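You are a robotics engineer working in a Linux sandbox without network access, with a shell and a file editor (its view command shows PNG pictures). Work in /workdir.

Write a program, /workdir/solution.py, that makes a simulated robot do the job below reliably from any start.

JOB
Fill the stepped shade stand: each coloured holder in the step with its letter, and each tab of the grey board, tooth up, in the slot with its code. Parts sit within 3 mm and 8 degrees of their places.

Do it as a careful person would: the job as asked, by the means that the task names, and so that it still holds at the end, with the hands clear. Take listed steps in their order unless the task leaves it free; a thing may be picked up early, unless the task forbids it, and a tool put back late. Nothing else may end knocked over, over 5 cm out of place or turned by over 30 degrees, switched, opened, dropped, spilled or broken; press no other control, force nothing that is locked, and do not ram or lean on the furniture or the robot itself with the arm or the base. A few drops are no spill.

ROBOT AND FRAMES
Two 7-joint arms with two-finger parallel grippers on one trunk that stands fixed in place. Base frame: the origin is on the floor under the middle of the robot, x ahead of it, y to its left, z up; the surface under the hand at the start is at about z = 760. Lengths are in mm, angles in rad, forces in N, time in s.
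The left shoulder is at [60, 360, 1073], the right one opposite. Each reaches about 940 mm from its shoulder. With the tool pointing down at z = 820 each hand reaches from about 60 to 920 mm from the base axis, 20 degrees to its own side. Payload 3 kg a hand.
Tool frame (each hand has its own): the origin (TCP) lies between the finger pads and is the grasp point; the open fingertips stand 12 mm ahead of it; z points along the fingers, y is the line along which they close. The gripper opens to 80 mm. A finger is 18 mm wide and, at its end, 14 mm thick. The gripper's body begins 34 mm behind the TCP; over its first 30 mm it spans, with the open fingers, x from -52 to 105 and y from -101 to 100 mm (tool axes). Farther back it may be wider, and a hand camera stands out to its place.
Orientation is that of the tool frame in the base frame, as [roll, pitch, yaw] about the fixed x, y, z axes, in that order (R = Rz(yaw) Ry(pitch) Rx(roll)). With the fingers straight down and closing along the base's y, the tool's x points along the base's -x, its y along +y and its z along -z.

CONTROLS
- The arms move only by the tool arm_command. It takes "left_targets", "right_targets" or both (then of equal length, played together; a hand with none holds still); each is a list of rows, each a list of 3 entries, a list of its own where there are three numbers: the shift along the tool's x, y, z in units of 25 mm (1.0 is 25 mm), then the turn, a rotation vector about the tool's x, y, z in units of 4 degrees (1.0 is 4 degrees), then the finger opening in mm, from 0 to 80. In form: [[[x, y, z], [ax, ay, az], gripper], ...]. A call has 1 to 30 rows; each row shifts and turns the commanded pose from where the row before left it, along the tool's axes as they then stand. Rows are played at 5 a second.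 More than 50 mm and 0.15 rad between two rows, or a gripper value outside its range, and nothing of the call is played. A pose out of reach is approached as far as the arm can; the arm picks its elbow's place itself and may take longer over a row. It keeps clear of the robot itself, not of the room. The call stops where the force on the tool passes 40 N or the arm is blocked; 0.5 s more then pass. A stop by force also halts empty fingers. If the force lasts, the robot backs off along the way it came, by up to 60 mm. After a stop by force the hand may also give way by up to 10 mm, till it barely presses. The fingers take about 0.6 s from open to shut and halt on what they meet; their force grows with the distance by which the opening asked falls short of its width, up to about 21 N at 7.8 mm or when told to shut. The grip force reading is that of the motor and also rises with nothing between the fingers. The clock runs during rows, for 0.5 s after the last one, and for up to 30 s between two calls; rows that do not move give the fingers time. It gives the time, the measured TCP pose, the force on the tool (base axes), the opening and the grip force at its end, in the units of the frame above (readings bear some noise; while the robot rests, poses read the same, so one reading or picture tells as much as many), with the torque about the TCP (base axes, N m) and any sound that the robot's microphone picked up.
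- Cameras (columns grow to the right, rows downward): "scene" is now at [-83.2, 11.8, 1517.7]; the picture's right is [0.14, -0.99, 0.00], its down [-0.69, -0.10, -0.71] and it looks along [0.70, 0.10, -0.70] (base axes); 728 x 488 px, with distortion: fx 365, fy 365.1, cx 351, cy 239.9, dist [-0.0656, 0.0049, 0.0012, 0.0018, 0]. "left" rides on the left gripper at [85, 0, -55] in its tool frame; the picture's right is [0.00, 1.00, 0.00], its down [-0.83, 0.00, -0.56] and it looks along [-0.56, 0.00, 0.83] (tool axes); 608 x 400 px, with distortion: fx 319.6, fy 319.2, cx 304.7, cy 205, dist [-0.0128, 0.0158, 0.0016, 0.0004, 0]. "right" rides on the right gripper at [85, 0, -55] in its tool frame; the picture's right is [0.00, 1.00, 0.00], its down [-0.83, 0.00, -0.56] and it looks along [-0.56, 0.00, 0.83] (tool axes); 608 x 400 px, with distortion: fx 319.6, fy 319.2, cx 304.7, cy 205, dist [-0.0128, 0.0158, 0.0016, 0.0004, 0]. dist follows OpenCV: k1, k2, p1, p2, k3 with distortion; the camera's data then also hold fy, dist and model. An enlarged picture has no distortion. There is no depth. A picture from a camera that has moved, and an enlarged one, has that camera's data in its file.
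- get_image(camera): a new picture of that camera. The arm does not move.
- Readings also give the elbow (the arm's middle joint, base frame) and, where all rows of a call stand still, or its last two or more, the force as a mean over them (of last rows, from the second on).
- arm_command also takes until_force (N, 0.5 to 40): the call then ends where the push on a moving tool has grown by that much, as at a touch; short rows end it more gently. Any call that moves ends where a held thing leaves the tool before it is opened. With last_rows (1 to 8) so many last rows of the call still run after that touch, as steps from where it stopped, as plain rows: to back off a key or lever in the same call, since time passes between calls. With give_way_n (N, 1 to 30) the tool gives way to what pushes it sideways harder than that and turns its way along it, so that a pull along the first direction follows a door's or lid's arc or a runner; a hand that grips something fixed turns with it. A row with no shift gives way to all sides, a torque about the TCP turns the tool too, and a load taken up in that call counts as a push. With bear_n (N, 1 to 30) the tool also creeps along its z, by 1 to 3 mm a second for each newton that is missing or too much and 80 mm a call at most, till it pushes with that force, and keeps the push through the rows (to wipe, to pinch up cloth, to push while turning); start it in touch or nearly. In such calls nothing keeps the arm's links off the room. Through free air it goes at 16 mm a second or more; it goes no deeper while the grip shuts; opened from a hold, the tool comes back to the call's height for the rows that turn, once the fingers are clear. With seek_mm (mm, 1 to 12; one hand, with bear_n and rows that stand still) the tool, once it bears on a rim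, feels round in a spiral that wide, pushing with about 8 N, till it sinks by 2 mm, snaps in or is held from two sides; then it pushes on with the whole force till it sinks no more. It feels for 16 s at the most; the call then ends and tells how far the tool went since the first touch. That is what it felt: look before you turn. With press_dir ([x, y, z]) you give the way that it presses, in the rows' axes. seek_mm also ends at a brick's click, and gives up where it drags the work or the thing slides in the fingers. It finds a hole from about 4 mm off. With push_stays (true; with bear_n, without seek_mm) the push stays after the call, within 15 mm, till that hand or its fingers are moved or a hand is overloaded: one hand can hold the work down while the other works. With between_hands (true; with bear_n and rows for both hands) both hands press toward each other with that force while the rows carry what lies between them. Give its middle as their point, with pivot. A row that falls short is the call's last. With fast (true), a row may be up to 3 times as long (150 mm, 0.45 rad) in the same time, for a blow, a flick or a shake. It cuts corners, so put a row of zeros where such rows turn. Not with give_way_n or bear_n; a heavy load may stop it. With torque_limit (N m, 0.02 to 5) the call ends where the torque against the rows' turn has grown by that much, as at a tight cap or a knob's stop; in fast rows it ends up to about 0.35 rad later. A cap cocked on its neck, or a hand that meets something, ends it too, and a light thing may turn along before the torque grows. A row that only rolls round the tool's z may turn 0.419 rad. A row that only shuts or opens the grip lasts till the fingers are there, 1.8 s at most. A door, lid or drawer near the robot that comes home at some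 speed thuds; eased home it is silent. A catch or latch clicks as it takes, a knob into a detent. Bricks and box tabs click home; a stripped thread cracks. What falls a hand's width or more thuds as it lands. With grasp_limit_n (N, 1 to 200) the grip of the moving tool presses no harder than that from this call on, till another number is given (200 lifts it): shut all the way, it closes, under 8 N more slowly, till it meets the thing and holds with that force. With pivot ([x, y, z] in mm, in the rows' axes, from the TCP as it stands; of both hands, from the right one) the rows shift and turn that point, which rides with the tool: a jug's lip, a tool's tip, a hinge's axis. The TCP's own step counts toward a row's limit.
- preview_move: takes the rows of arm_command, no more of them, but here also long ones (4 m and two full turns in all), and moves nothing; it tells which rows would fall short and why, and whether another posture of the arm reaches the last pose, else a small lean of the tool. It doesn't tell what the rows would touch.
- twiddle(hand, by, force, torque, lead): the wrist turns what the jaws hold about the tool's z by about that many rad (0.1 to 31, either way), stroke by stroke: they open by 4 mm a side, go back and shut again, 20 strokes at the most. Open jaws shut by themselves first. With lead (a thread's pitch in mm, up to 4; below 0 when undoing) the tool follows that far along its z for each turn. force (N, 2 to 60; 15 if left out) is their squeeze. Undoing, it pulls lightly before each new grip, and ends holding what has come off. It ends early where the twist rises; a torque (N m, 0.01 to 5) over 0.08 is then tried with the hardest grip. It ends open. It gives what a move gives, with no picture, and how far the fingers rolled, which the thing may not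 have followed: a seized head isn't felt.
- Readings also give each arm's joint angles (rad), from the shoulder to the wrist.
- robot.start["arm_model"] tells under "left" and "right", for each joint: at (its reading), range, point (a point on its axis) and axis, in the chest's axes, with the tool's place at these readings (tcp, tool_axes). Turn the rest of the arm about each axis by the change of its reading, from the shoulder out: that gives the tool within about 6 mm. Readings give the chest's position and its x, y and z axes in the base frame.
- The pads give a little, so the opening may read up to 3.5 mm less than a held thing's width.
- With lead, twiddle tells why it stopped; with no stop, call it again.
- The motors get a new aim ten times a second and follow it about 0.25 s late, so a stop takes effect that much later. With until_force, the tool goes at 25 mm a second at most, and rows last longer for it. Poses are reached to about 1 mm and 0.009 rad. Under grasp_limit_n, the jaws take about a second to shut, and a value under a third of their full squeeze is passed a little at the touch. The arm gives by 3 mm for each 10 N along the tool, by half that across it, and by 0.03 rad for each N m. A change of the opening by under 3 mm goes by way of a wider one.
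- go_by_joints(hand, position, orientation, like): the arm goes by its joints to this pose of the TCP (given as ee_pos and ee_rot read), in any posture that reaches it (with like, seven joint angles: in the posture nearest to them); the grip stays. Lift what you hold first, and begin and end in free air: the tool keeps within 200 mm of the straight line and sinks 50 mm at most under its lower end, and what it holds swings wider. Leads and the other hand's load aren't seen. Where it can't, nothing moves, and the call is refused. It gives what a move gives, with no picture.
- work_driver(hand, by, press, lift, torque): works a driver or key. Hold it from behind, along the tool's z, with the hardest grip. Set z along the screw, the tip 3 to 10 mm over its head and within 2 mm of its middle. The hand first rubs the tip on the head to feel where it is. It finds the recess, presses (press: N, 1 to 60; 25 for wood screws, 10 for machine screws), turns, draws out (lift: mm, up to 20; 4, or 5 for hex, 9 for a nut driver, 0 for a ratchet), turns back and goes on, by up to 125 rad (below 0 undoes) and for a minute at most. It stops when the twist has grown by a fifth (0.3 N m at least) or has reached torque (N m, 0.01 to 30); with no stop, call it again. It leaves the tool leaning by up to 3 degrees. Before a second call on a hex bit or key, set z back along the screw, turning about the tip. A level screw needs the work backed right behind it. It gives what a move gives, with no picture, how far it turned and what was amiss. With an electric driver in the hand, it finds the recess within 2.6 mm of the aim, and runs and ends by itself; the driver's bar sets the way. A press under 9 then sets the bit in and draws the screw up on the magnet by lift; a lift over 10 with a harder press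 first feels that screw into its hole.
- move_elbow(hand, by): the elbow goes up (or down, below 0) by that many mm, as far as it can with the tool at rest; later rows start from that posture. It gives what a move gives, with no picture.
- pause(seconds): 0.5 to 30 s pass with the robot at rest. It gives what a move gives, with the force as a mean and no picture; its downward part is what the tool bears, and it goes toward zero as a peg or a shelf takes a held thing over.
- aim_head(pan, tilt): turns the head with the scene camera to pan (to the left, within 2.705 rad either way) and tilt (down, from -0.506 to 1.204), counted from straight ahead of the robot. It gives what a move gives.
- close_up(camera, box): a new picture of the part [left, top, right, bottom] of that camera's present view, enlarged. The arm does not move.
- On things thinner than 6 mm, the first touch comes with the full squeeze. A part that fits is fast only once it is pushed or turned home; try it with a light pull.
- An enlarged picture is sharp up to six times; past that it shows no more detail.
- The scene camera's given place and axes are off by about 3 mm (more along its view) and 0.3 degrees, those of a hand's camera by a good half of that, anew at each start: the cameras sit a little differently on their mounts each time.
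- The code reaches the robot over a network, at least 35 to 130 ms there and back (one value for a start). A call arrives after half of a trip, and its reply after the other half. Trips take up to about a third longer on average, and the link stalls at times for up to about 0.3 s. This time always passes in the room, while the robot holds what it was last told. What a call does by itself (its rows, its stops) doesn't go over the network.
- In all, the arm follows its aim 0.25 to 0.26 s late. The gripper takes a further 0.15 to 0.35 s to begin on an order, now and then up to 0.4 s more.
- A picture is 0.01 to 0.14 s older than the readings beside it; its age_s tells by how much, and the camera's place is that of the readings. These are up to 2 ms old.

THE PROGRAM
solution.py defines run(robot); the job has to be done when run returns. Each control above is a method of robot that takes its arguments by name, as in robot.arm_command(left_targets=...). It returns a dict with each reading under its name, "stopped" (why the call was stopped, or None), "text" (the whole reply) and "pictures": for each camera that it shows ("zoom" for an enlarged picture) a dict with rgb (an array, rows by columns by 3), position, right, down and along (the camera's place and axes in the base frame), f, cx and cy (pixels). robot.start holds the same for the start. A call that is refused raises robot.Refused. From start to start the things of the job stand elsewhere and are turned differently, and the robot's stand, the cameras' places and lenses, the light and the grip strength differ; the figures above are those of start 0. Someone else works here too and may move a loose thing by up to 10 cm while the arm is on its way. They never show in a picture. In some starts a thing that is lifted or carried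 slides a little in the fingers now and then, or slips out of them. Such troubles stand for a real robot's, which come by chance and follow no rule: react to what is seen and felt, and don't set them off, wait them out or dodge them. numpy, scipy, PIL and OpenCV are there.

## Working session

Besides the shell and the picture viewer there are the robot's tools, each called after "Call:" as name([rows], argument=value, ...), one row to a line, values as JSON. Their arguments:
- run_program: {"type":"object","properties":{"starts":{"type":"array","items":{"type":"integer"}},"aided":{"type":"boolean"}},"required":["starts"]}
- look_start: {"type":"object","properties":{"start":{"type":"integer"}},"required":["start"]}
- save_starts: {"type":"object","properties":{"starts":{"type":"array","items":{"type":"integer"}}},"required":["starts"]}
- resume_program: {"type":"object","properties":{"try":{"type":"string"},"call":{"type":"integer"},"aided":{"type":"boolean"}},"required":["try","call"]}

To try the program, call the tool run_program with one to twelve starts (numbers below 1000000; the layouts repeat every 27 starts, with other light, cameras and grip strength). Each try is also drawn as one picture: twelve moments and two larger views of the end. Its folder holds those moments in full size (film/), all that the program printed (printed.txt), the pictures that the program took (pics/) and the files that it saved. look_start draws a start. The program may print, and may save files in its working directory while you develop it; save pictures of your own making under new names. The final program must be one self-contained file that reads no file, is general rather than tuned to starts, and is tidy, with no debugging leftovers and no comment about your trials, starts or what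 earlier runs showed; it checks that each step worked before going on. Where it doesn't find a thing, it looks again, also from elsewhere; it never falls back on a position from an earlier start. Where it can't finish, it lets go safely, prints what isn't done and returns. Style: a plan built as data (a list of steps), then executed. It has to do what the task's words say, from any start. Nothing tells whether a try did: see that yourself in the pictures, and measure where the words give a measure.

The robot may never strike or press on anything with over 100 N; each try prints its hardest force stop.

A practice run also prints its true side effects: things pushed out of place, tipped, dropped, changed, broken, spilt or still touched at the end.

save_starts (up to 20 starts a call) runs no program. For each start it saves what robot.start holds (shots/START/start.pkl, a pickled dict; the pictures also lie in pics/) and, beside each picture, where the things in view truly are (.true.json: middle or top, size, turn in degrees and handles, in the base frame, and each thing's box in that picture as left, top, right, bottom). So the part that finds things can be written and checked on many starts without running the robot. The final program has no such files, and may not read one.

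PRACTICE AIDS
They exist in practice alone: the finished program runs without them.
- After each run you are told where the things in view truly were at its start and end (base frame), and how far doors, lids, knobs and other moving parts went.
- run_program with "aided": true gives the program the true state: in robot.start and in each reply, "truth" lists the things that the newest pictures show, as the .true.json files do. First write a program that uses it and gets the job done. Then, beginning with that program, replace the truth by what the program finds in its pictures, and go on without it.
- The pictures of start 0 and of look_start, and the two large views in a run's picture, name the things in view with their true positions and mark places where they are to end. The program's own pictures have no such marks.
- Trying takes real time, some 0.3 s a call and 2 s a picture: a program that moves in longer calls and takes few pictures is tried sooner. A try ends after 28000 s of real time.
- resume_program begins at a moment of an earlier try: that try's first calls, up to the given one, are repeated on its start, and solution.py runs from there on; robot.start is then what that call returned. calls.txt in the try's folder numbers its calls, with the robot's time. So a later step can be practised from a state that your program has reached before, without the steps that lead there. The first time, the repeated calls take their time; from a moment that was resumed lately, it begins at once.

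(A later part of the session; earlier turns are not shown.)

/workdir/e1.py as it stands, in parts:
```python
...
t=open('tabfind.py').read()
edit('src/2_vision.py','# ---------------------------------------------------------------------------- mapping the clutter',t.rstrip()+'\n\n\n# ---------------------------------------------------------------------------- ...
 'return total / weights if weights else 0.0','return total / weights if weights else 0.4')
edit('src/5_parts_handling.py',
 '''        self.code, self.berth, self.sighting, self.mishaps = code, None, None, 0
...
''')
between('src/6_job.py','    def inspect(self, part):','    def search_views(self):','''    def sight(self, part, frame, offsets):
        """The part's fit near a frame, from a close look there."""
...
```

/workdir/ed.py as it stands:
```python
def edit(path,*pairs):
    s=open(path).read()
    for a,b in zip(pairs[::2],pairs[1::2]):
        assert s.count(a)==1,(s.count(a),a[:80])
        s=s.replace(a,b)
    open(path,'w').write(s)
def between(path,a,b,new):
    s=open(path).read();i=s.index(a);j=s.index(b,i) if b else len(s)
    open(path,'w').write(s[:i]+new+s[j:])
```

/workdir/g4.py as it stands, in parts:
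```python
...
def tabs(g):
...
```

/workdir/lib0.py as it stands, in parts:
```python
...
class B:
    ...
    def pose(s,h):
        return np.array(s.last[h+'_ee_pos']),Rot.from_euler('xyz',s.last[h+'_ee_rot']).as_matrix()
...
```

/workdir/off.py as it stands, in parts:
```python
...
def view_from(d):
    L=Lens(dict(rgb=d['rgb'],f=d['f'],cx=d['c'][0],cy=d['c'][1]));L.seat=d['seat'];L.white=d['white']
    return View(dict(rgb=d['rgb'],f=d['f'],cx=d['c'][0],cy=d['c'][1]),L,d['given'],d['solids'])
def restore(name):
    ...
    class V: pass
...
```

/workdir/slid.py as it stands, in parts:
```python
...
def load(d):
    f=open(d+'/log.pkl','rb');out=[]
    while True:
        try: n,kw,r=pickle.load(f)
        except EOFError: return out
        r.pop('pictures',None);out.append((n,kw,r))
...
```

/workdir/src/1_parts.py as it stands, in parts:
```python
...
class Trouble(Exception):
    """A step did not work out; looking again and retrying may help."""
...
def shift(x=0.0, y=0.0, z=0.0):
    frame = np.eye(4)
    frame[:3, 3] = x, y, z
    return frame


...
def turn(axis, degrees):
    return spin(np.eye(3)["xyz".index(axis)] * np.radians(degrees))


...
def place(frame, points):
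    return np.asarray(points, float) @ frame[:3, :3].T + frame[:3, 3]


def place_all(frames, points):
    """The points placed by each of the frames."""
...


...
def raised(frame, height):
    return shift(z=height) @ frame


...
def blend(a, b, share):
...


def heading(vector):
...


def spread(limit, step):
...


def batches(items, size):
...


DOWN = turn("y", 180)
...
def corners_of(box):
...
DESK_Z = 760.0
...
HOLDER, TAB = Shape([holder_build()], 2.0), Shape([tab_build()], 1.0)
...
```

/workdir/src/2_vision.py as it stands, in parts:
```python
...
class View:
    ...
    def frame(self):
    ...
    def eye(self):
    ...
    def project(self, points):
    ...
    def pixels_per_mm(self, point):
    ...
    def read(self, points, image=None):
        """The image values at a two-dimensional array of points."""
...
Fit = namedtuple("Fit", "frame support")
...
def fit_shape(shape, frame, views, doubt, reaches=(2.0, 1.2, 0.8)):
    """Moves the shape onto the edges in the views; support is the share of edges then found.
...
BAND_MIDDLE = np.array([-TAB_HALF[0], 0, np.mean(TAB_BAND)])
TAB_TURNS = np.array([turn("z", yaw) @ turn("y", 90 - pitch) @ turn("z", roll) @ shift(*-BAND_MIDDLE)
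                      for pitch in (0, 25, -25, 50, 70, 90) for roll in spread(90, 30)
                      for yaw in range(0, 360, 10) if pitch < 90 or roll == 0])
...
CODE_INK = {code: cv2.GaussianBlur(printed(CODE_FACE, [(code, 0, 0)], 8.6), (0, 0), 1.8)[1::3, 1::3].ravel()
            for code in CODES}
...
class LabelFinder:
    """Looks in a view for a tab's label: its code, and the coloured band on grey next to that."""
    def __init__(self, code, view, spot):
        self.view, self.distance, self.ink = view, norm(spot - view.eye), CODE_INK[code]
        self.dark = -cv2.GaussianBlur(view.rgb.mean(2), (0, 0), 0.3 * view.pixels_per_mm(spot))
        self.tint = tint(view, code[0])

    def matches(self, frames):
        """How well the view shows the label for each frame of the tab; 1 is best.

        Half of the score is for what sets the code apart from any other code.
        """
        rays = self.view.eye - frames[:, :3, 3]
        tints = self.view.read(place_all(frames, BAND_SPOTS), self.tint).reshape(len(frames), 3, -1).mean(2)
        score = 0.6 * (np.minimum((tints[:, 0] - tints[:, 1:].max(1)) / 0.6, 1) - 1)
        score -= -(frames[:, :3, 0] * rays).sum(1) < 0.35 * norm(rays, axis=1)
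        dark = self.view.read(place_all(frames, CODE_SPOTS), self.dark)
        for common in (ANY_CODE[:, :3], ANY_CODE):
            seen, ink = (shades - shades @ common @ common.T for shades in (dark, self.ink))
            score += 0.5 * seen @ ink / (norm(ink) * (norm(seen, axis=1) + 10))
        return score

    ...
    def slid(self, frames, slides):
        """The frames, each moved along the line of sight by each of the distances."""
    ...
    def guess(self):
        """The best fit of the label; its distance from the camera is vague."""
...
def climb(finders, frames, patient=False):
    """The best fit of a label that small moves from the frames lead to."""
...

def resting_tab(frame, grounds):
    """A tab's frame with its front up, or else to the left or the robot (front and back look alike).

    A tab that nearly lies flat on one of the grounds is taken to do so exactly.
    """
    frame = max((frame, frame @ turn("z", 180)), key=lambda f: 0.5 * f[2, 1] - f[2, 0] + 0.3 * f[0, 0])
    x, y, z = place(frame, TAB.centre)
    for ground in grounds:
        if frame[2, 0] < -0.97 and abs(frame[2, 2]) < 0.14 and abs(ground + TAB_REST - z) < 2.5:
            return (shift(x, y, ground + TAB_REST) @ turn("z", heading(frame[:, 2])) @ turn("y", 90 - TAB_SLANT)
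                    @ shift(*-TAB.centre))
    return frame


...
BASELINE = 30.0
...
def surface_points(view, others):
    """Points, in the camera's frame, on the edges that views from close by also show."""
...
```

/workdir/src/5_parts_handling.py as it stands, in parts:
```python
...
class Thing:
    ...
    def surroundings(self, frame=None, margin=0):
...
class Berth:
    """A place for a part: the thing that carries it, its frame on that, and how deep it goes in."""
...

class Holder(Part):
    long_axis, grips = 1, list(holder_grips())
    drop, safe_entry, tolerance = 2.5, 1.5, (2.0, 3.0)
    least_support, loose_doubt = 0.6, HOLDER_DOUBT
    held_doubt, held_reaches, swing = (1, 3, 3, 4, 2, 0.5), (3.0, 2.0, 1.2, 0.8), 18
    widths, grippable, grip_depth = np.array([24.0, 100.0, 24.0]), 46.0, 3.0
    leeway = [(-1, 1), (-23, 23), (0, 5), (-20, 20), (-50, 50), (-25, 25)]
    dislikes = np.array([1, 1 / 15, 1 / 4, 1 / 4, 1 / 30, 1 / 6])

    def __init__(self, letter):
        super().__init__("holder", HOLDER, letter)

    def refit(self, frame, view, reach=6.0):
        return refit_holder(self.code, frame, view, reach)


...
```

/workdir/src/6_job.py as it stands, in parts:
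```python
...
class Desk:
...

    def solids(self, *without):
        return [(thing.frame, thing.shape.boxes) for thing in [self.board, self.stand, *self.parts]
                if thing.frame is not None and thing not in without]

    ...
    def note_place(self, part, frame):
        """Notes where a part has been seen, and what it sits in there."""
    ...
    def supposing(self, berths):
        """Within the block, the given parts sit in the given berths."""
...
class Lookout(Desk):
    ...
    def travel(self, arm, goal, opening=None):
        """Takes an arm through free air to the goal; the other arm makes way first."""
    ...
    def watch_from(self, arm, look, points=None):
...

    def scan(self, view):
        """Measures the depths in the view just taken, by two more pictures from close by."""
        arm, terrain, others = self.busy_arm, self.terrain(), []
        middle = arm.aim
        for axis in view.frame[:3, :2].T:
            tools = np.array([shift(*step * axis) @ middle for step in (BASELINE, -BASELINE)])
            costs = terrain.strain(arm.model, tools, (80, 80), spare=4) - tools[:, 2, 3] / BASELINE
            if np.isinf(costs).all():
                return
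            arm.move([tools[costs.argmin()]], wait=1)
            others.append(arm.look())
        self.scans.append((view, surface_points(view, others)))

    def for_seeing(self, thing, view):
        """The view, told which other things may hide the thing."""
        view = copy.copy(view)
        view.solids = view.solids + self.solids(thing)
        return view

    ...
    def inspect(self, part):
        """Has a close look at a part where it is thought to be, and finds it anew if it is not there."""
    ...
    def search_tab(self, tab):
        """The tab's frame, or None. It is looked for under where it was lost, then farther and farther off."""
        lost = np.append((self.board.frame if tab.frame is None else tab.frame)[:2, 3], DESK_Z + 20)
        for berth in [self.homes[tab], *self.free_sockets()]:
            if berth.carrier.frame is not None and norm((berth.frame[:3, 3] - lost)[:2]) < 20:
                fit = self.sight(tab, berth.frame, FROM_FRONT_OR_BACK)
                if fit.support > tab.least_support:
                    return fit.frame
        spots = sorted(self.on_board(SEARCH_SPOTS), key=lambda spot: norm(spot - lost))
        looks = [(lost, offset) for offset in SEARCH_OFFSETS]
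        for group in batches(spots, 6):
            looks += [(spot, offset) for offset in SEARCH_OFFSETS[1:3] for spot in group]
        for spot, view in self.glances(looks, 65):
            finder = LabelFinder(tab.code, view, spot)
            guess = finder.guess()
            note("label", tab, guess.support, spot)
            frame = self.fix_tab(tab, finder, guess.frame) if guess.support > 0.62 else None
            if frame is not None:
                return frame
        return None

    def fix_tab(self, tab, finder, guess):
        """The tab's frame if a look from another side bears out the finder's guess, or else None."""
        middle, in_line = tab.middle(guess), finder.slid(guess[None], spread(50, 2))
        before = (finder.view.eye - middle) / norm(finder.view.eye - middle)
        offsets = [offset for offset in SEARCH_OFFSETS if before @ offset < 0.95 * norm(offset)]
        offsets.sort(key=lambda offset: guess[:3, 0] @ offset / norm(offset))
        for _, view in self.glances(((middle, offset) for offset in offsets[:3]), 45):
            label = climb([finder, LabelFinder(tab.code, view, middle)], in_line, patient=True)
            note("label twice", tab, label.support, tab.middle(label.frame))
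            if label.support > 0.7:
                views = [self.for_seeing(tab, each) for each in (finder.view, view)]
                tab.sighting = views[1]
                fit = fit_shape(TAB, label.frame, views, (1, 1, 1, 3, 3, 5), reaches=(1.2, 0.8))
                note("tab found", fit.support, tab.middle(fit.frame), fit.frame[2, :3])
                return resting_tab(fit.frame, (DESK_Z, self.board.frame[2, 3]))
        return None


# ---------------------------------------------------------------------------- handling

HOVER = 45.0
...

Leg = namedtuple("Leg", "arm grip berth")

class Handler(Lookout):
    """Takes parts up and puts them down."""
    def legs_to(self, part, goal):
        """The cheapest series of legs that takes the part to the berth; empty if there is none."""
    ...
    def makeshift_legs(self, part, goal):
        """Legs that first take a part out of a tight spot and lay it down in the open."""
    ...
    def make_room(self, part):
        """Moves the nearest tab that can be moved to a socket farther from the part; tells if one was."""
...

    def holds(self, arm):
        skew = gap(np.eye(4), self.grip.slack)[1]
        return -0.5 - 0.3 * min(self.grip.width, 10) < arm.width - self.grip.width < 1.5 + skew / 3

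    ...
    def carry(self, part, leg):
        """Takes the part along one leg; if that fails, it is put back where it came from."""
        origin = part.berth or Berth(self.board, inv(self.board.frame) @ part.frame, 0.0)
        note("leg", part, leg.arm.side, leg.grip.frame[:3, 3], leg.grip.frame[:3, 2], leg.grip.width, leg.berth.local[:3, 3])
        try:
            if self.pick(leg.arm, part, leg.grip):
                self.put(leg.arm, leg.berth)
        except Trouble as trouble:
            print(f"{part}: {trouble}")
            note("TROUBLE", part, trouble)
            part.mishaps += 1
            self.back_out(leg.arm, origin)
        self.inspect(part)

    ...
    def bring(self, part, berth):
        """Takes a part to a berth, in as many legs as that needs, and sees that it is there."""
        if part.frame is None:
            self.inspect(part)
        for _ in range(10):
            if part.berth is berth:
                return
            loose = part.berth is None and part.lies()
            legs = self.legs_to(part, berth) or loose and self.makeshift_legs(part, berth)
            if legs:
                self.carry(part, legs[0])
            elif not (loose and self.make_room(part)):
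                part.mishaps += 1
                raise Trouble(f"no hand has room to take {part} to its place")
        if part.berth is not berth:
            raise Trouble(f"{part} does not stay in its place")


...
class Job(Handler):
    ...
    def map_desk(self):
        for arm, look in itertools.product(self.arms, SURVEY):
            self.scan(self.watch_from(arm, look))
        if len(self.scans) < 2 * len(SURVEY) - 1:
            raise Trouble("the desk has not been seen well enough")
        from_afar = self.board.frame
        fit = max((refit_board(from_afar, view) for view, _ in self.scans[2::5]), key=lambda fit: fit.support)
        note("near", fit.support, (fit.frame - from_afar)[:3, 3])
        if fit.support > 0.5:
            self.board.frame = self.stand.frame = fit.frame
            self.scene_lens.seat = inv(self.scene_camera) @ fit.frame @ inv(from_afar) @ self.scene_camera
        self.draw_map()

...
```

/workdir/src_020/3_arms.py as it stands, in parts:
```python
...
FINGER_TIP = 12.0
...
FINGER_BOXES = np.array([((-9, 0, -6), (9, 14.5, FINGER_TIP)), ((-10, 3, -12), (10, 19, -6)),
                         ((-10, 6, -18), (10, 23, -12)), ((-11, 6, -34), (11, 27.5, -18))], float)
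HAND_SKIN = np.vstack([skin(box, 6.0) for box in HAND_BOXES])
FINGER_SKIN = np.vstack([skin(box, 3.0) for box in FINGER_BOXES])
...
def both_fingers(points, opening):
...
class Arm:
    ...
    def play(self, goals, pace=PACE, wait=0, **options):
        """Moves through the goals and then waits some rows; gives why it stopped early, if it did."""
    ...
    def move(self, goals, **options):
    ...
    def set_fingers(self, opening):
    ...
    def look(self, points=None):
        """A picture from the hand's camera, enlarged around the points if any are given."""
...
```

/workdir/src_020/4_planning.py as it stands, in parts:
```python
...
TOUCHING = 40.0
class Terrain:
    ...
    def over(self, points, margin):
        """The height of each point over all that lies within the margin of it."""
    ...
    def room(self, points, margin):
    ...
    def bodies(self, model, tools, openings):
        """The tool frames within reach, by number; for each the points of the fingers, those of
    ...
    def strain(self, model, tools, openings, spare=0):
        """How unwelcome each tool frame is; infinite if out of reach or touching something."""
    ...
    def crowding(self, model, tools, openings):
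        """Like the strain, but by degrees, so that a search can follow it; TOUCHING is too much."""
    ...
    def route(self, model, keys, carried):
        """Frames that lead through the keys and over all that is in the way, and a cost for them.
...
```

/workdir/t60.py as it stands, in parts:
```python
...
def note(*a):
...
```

```bash
cd /workdir; export OMP_NUM_THREADS=1; cat > t64.py <<'E'
exec(open('off.py').read())
C=pickle.load(open('exp/drops.pkl','rb'));G=pickle.load(open('exp/guess.pkl','rb'));ims=[];lab=[]
for i,k in ((7,4),(10,1),(12,1),(13,0),(15,4),(20,4),(22,4),(5,0)):
    c=C[i];V=[view_from(d) for d in c['views']];m,g=G[i,k]
    T=np.array([t['centre'] for t in c['truth'] if t['name']=='sample tab']);v=V[k];ray=place(g,TAB.centre)-v.eye;ray/=norm(ray);t=T[norm(np.cross(T-v.eye,ray),axis=1).argmin()]
    for w in [v]+[w for w in V if w is not v][:3]:
        p=w.project(t);s=w.pixels_per_mm(t)*45;M=np.array([[100/s,0,100-p[0]*100/s],[0,100/s,100-p[1]*100/s]]);ims.append(cv2.warpAffine(w.rgb,M,(200,200)))
    print(i,c['code'],t,place(g,TAB.centre),g[2,:3])
cv2.imwrite('v/a.png',np.vstack([np.hstack(ims[r*8:r*8+8]) for r in range(4)])[:,:,::-1])
E
python3 t64.py
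```

```text
7 B3 [798.  21. 791.] [795.43  22.41 785.11] [-0.22  0.86  0.45]
10 C2 [766.  22. 782.] [766.3   23.61 777.33] [-0.88  0.43  0.2 ]
12 A4 [744. -53. 794.] [745.57 -53.32 788.63] [-1.   -0.03 -0.03]
13 A1 [737. 149. 769.] [731.77 149.45 783.89] [-0.6   0.14  0.78]
15 B1 [ 697. -116.  794.] [ 693.8  -115.73  790.46] [-0.04  0.02  1.  ]
20 C1 [748. -48. 794.] [743.32 -47.42 782.99] [-0.93  0.01 -0.37]
22 C2 [764. -54. 794.] [757.63 -54.26 781.58] [-0.04 -0.01  1.  ]
5 A4 [758. -12. 770.] [758.13 -12.54 769.63] [-0.68 -0.73 -0.03][ WARN:0@0.994] global loadsave.cpp:1063 imwrite_ Unsupported depth image for selected encoder is fallbacked to CV_8U.
```

View /workdir/v/a.png

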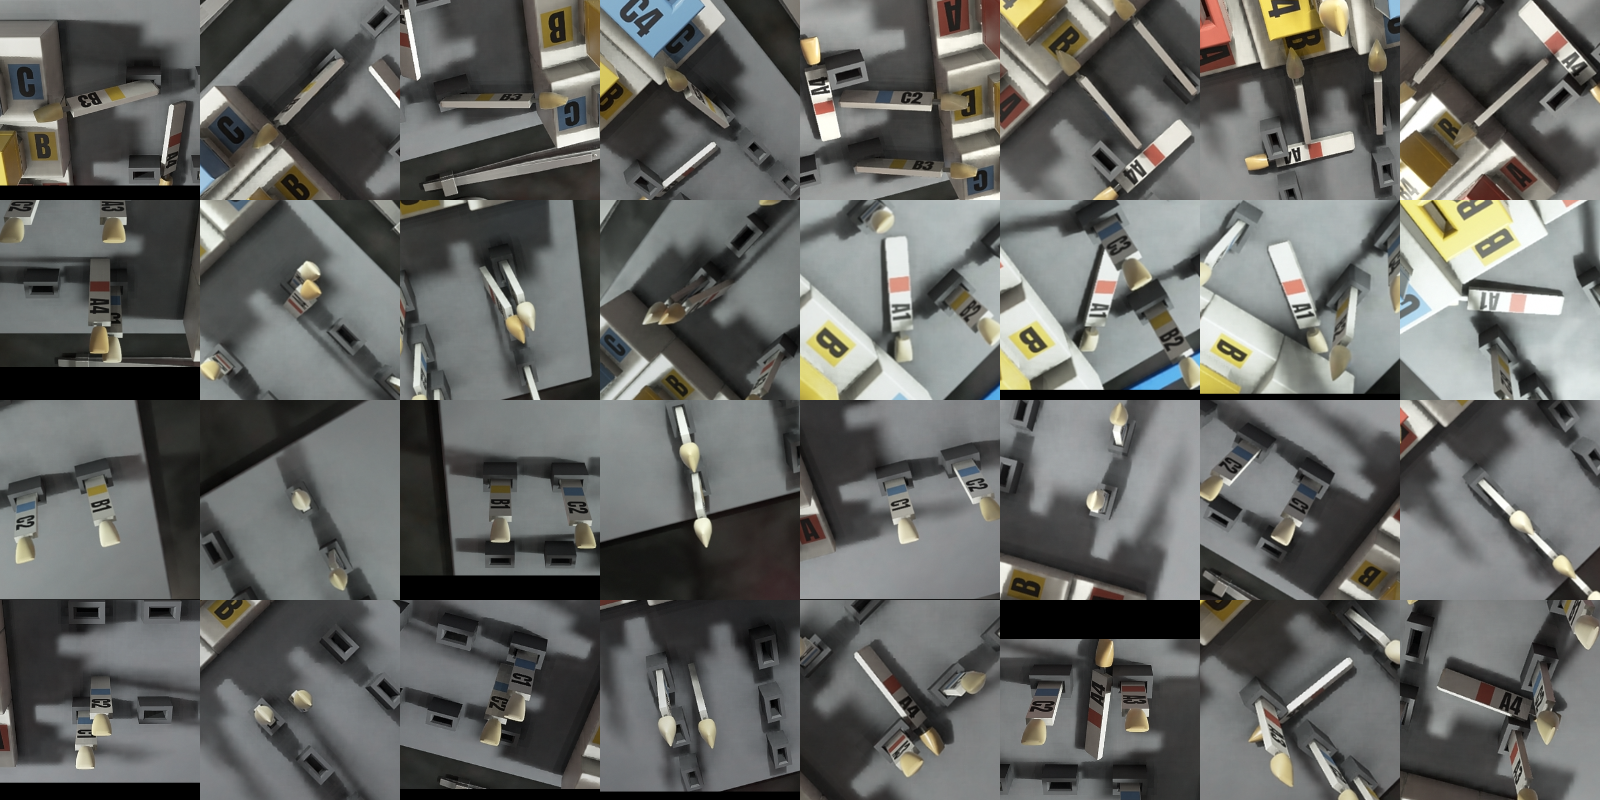

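```bash
cd /workdir; export OMP_NUM_THREADS=1; cat > e2.py <<'E'
from ed import *
between('src/6_job.py','    def scan(self, view):','    def for_seeing(','''    def side_views(self, view, step, points=None):
        """Two more pictures like the one just taken, each from a step aside; fewer if there is no room."""
        arm, terrain, views = self.busy_arm, self.terrain(), []
        middle = arm.aim
        for axis in view.frame[:3, :2].T:
            tools = np.array([shift(*way * step * axis) @ middle for way in (1, -1)])
            costs = terrain.strain(arm.model, tools, (80, 80), spare=4) - tools[:, 2, 3] / step
            if np.isfinite(costs).any():
                arm.move([tools[costs.argmin()]], wait=1)
                views.append(arm.look(points))
        return views

''')
edit('src/6_job.py','''            self.scan(self.watch_from(arm, look))
''','''            view = self.watch_from(arm, look)
            others = self.side_views(view, BASELINE)
            if len(others) == 2:
                self.scans.append((view, surface_points(view, others)))
''','''            frame = self.fix_tab(tab, finder, guess.frame) if guess.support > 0.62 else None
            if frame is not None:
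                return frame
        return None
''','''            if guess.support > 0.72:
                others = self.side_views(view, 45.0, tab.surroundings(guess.frame, margin=20))
                fit = fit_tab(finder, guess.frame, others)
                note("tab found", len(others), fit.support, tab.middle(fit.frame), fit.frame[2, :3])
                if others and fit.support > tab.least_support:
                    tab.sighting = self.for_seeing(tab, view)
                    return resting_tab(fit.frame, (DESK_Z, self.board.frame[2, 3]))
        return None
''')
between('src/6_job.py','    def fix_tab(','# ---------------------------------------------------------------------------- handling','\n')
edit('src/2_vision.py','''def resting_tab(''','''def fit_tab(finder, guess, others):
    """The tab that a finder has guessed, made exact by other views; label and edges count alike."""
    finders = [finder] + [LabelFinder(finder.code, view, guess[:3, 3]) for view in others]
    rough = climb(finders, finder.slid(guess[None], spread(50, 2)), patient=True)
    turned = shift(*place(rough.frame, BAND_MIDDLE)) @ TAB_TURNS
    lengthwise, crosswise = (turned[:, :3, axis] @ finder.view.frame[:3, 2] > 0 for axis in (2, 1))
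    fits = []
    for frames in [rough.frame[None]] + [turned[2 * lengthwise + crosswise == slope] for slope in range(4)]:
        label = climb(finders, frames, patient=True)
        edges = fit_shape(TAB, label.frame, [each.view for each in finders], (1, 1, 1, 3, 3, 5), (1.2, 0.8))
        fits.append(Fit(edges.frame, (label.support + edges.support) / 2))
    return max(fits, key=lambda fit: fit.support)


def resting_tab(''','''        self.view, self.distance, self.ink = view, norm(spot - view.eye), CODE_INK[code]
''','''        self.code, self.view, self.distance = code, view, norm(spot - view.eye)
''','(dark, self.ink))','(dark, CODE_INK[self.code]))')
edit('src/6_job.py','''    def holds(self, arm):''','''    def drag_ways(self, part, goal):
        """Ways (cost, arm, tool frame, slide) to draw a part along itself to where a hand can take it."""
        terrain, spine = self.terrain(part, lean=True), part.spine()
        top = place(part.frame, part.shape.corners)[:, 2].max()
        for distance, end in itertools.product((30, 50), (1, -1)):
            ahead = shift(*spine[:2, 3], top) @ turn("z", heading(end * spine[:, 1]))
            slide = shift(*distance * ahead[:3, 0])
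            if terrain.room(place(slide @ part.frame, part.shape.skin), 1) < -8:
                continue
            with self.supposing({part: self.place_of(slide @ part.frame)}):
                if not (self.legs_to(part, goal) or self.makeshift_legs(part, goal)):
                    continue
            tools = np.array([ahead @ shift(share * part.grippable) @ turn("y", lean) @ turn("z", yaw) @ DOWN
                              for share in (0, 0.4, 0.75) for lean in (0, 12) for yaw in range(0, 360, 15)])
            tools[:, 2, 3] += top - place_all(tools, both_fingers(FINGER_SKIN, 0))[..., 2].min(1)
            for arm in self.arms:
                costs = sum(terrain.crowding(arm.model, raised(blend(np.eye(4), slide, share) @ tools, -5),
                                             np.zeros(len(tools))) for share in (0, 0.5, 1))
                yield costs.min() + distance / 20, arm, tools[costs.argmin()], slide

    def drag_out(self, part, goal):
        """Draws a part out of a tight spot under the closed fingertips; tells if there was a way to."""
        ways = [way for way in self.drag_ways(part, goal) if way[0] < TOUCHING]
        if ways:
            cost, arm, tool, slide = min(ways, key=lambda way: way[0])
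            note("drag", part, cost, arm.side, tool[:3, 3], tool[:3, 2], heading(tool[:, 1]), slide[:3, 3])
            self.travel(arm, raised(tool, HOVER), 0.0)
            if arm.play([raised(tool, -8)], pace=5, until_force=2):
                arm.play([arm.aim] * 5 + [slide @ arm.aim], pace=4, bear_n=4, press_dir=(-tool[2, :3]).tolist())
                note("dragged", arm.pose[:3, 3], arm.force)
                part.frame = slide @ part.frame
            arm.move([raised(arm.aim, HOVER)])
            self.inspect(part)
        return bool(ways)

    def holds(self, arm):''',
'origin = part.berth or Berth(self.board, inv(self.board.frame) @ part.frame, 0.0)','origin = part.berth or self.place_of(part.frame)',
'''    def solids(self, *without):''','''    def place_of(self, frame):
        """The berth for a part that just lies at a frame."""
        return Berth(self.board, inv(self.board.frame) @ frame, 0.0)

    def solids(self, *without):''',
'elif not (loose and self.make_room(part)):','elif not (loose and (self.drag_out(part, berth) or self.make_room(part))):')
E
python3 e2.py; cat > t65.py <<'E'
exec(open('t60.py').read().split("if __name__=='__main__':\n  for g")[0])
for name in sys.argv[1:]:
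    j=restore(name);h=j.holders['C']
    for o in j.holders.values():
        if o is not h: j.note_place(o,j.homes[o].frame)
    t=time.time()
    for c,a,tool,sl in j.drag_ways(h,j.homes[h]): print(name,round(c,1),a.side,place(inv(j.board.frame),tool[:3,3]),tool[:3,2],round(heading(tool[:,1])),sl[:3,3])
    print(time.time()-t)
E
(python3 t65.py 020_start171 > /tmp/a 2>&1 & python3 t65.py 020_start198 > /tmp/b 2>&1; wait); cat /tmp/a /tmp/b
```

```text
0.010760068893432617
0.01042795181274414
```

```bash
cd /workdir; export OMP_NUM_THREADS=1; cat > e3.py <<'E'
from ed import *
edit('src/6_job.py','''            if terrain.room(place(slide @ part.frame, part.shape.skin), 1) < -8:
''','''            points = place(slide @ part.frame, part.shape.skin)
            if terrain.room(points[place(inv(ahead), points)[:, 0] > part.grippable], 1) < -8:
''')
E
python3 e3.py;(python3 t65.py 020_start171 > /tmp/a 2>&1 & python3 t65.py 020_start198 > /tmp/b 2>&1; wait); cat /tmp/a /tmp/b
```

```text
    left -90 9.2 [  0.98 -18.06   4.92   0.99 -15.44   1.91]
    left 90 10.0 [  0.97  18.74   4.98  -2.48 -23.8    0.28]
    right -90 9.3 [  1.   -11.02   3.33   2.54 -12.72   1.98]
    right 90 5.2 [  0.98  12.96   4.8    0.09 -18.56   0.87]
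020_start171 1201.5 left [ 115.37 -152.41   37.11] [-0.  0. -1.] -172 [-4.14 29.71  0.  ]
020_start171 71.9 right [ 110.68 -118.23   37.11] [ 0. -0. -1.] 68 [-4.14 29.71  0.  ]
50.07869505882263
    left -90 9.3 [  0.95 -16.38   4.2    0.81 -14.51   1.36]
    left 90 10.8 [  0.84  20.92   4.71  -4.99 -23.65   0.05]
    right -90 10.1 [  0.97 -20.92   2.84   2.66 -12.23   5.62]
    right 90 6.8 [  0.99  19.2    2.15  -0.48 -18.55   0.2 ]
020_start198 1201.5 left [ 115.56 -152.12   36.12] [-0.  0. -1.] -172 [-4.06 29.72  0.  ]
020_start198 116.1 right [ 110.92 -117.93   39.4 ] [ 0.03 -0.21 -0.98] 67 [-4.06 29.72  0.  ]
54.20158886909485
```

```bash
cd /workdir; export OMP_NUM_THREADS=1; cat > e4.py <<'E'
from ed import *
between('src/6_job.py','            tools = np.array([ahead @ shift(share','            for arm in self.arms:\n                costs','''            tools = np.array([ahead @ shift(share * part.grippable) @ press
                              for share in (0, 0.5, 0.85) for press in PRESSES])
''')
edit('src/6_job.py','''Leg = namedtuple(''','''# Tool frames that put the closed fingertips, or an edge of them, down on the origin.
PRESSES = [turn("y", lean) @ turn("z", yaw) @ shift(z=FINGER_TIP) @ DOWN for lean in (0,) for yaw in range(0, 360, 15)]

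Leg = namedtuple(''')
between('src/6_job.py','# Tool frames that put the closed','Leg = namedtuple(','')
edit('src/5_parts_handling.py','''class Holder(Part):''','''def presses():
    """Tool frames that set the closed fingertips, or their forward edge, down on the origin."""
    for yaw in range(0, 360, 15):
        yield turn("z", yaw) @ DOWN @ shift(z=-FINGER_TIP)
    for lean, side, skew in itertools.product((14, 28), (1, -1), spread(20, 10)):
        yield turn("z", skew) @ turn("y", lean) @ shift(-9, 0, FINGER_TIP) @ turn("z", 90 + 90 * side) @ DOWN


class Holder(Part):''')
edit('src/6_job.py','for press in PRESSES])','for press in presses()])')
E
python3 e4.py;(python3 t65.py 020_start171 > /tmp/a 2>&1 & python3 t65.py 020_start198 > /tmp/b 2>&1; wait); cat /tmp/a /tmp/b | grep -v '^  '
```

```text
020_start171 207.0 left [ 110.76 -115.87   39.93] [ 0.14 -0.45 -0.88] 18 [-4.14 29.71  0.  ]
020_start171 67.1 right [ 110.06 -113.67   37.11] [ 0. -0. -1.] 68 [-4.14 29.71  0.  ]
50.81833839416504
020_start198 207.2 left [ 111.   -115.57   38.94] [ 0.14 -0.45 -0.88] 18 [-4.06 29.72  0.  ]
020_start198 71.1 right [ 110.3  -113.37   36.12] [ 0. -0. -1.] 68 [-4.06 29.72  0.  ]
49.67496728897095
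```

```bash
cd /workdir; export OMP_NUM_THREADS=1; cat > t66.py <<'E'
exec(open('t60.py').read().split("if __name__=='__main__':\n  for g")[0])
j=restore('020_start171');h=j.holders['C']
for o in j.holders.values():
    if o is not h: j.note_place(o,j.homes[o].frame)
T=j.terrain(h,lean=True);sp=h.spine();B=inv(j.board.frame);top=place(h.frame,HOLDER.corners)[:,2].max()
ahead=shift(*sp[:2,3],top)@turn('z',heading(sp[:,1]));P=list(presses());arm=j.arms[1]
for k in (24+2,24+7,34+2,34+7):
  for sl in (0,30):
    tool=raised(ahead@shift(39+sl)@P[k],-5);ch,f,b,st=T.bodies(arm.model,tool[None],np.zeros(1))
    print(k,sl,len(ch),st,T.crowding(arm.model,tool[None],np.zeros(1)))
    if len(ch):
      for nm,p,m,hh in (('fing',f[0],1,.4),('bulk',b[0],2,1)):
        bad=T.over(p,m)<hh
        if bad.any(): print('    ',nm,bad.sum(),place(B,p[bad]).mean(0),np.flatnonzero(bad)[[0,-1]],len(HAND_SKIN))
E
python3 t66.py
```

```text
26 0 1 [1.] [112.26]
     fing 2 [ 138.92 -121.75   55.36] [734 735] 3692
     bulk 23 [ 147.9  -120.12   75.35] [1053 2403] 3692
26 30 0 [] [400.]
31 0 1 [0.] [107.79]
     fing 2 [ 138.92 -121.75   55.36] [1582 1583] 3692
     bulk 13 [161.52 -95.48  64.76] [327 491] 3692
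31 30 1 [0.] [3.37]
36 0 0 [] [400.]
36 30 0 [] [400.]
41 0 1 [0.] [60.89]
     bulk 10 [166.85 -90.6   64.13] [ 13 493] 3692
41 30 1 [0.] [52.77]
     bulk 1 [201.67 -38.43  55.13] [13 13] 3692
```

```bash
cd /workdir; export OMP_NUM_THREADS=1; cat > t66.py <<'E'
exec(open('t60.py').read().split("if __name__=='__main__':\n  for g")[0])
j=restore(sys.argv[1]);h=j.holders['C']
for o in j.holders.values():
    if o is not h: j.note_place(o,j.homes[o].frame)
T=j.terrain(h,lean=True);sp=h.spine();B=inv(j.board.frame);top=place(h.frame,HOLDER.corners)[:,2].max()
ahead=shift(*sp[:2,3],top)@turn('z',heading(sp[:,1]))
tips=np.array([(x,y,12) for x in(-9,9) for y in (-14.5,14.5)])
G=list(itertools.product((39,),range(0,360,10),spread(30,10),spread(20,10)));tools=[]
for a,yaw,lean,roll in G:
    R=turn('z',yaw)@turn('y',lean)@turn('x',roll)@DOWN;c=place(R,tips);low=c[c[:,2]<c[:,2].min()+1].mean(0);tools.append(ahead@shift(a)@shift(*-low)@R)
tools=np.array(tools)
for arm in j.arms:
    c=np.concatenate([sum(T.crowding(arm.model,raised(shift(*s*ahead[:3,0])@b,-4),np.zeros(len(b))) for s in (0,15,30)) for b in batches(tools,100)])
    print(arm.side,[(G[k][1:],round(c[k])) for k in c.argsort()[:10]])
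E
(python3 t66.py 020_start171 > /tmp/a 2>&1 & python3 t66.py 020_start198 > /tmp/b 2>&1; wait); cat /tmp/a /tmp/b | sed 's/np.int64//g'
```

```text
left [((70, (20), (20)), 6), ((250, (-20), (-20)), 19), ((80, (20), (20)), 27), ((60, (30), (10)), 29), ((70, (30), (10)), 68), ((50, (30), (10)), 70), ((80, (30), (10)), 73), ((40, (30), (0)), 74), ((90, (30), (10)), 76), ((60, (20), (20)), 119)]
right [((70, (20), (20)), 4), ((70, (20), (10)), 4), ((60, (20), (10)), 11), ((240, (-10), (0)), 11), ((80, (20), (10)), 12), ((70, (20), (0)), 13), ((60, (20), (0)), 13), ((240, (-20), (-10)), 14), ((70, (10), (20)), 14), ((250, (-10), (-20)), 14)]
left [((70, (20), (20)), 5), ((250, (-20), (-20)), 20), ((50, (30), (10)), 23), ((80, (20), (20)), 24), ((60, (30), (10)), 34), ((70, (30), (10)), 70), ((40, (30), (0)), 83), ((60, (20), (20)), 118), ((80, (30), (10)), 119), ((260, (-20), (-20)), 124)]
right [((70, (20), (20)), 3), ((70, (20), (10)), 7), ((70, (10), (20)), 14), ((250, (-10), (-20)), 14), ((60, (20), (10)), 15), ((50, (30), (10)), 16), ((80, (20), (10)), 16), ((250, (-20), (-20)), 18), ((60, (30), (20)), 18), ((70, (20), (0)), 20)]
```

```bash
cd /workdir; export OMP_NUM_THREADS=1; cat > e5.py <<'E'
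from ed import *
between('src/5_parts_handling.py','def presses():','class Holder(Part):','''def presses():
    """Tool frames that set the lowest part of the closed fingertips down on the origin."""
    tips = both_fingers(corners_of(FINGER_BOXES[0]), 0)
    for yaw, lean, roll in itertools.product(range(0, 360, 10), spread(20, 20), spread(15, 15)):
        tool = turn("z", yaw) @ turn("y", lean) @ turn("x", roll) @ DOWN
        corners = place(tool, tips)
        yield shift(*-corners[corners[:, 2] < corners[:, 2].min() + 1].mean(0)) @ tool


''')
between('src/6_job.py','            tools = np.array([ahead @ shift(share','    def drag_out(','''            for arm, share in itertools.product(self.arms, (0, 0.85)):
                for tools in batches(ahead @ shift(share * part.grippable) @ np.array(list(presses())), 54):
                    costs = sum(terrain.crowding(arm.model, raised(step @ tools, -4), np.zeros(len(tools)))
                                for step in (np.eye(4), blend(np.eye(4), slide, 0.5), slide))
                    yield costs.min() + distance / 20, arm, tools[costs.argmin()], slide

''')
E
python3 e5.py;(python3 t65.py 020_start171 > /tmp/a 2>&1 & python3 t65.py 020_start198 > /tmp/b 2>&1; wait); cat /tmp/a /tmp/b | grep -v '^  ' | awk '$2<40'
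cat > exp/e6.py <<'E'
_rng = np.random.default_rng()
_put = Handler.put
_drops = [0]
def _drop_put(self, arm, berth):
    part = self.held
    if not isinstance(part, Tab) or part.mishaps or _rng.random() < 0.6 or _drops[0] > 3 or any(p.berth is None for p in self.tabs.values() if p is not part):
        return _put(self, arm, berth)
    _drops[0] += 1
    goal = raised(berth.frame @ self.grip.frame, berth.depth + 12)
    carried = np.vstack([both_fingers(FINGER_SKIN, 3), place(inv(self.grip.frame), part.shape.skin)])
    frames, _ = self.terrain(part).route(arm.model, [arm.aim, goal], carried)
    arm.move(frames[:_rng.integers(1, len(frames) + 1)], wait=1)
    note("DROP", part, (arm.pose @ inv(self.grip.frame))[:3, 3])
    arm.set_fingers(20.0)
    arm.set_fingers(0.0)
    raise Trouble("dropped on purpose")
Handler.put = _drop_put
E
python3 build.py dev exp/e6.py
```

```text
020_start171 6.7 left [ 110.89 -125.     42.6 ] [ 0.27 -0.32 -0.91] -107 [-4.14 29.71  0.  ]
020_start171 17.8 right [ 113.74 -115.99   39.46] [ 0.29 -0.18 -0.94] -122 [-4.14 29.71  0.  ]
020_start171 4.4 right [ 110.89 -125.     42.6 ] [ 0.27 -0.32 -0.91] -107 [-4.14 29.71  0.  ]
020_start171 21.4 right [ 114.09 -115.31   39.46] [ 0.32 -0.13 -0.94] 68 [-4.14 29.71  0.  ]
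49.4952757358551
020_start198 8.0 left [ 111.12 -124.7    41.62] [ 0.27 -0.32 -0.91] -107 [-4.06 29.72  0.  ]
020_start198 23.7 right [ 112.32 -117.22   38.47] [ 0.16 -0.3  -0.94] -152 [-4.06 29.72  0.  ]
020_start198 5.5 right [ 111.12 -124.7    41.62] [ 0.27 -0.32 -0.91] -107 [-4.06 29.72  0.  ]
020_start198 24.6 right [ 114.33 -115.02   38.47] [ 0.32 -0.13 -0.94] 68 [-4.06 29.72  0.  ]
52.520806074142456
2298 lines
```

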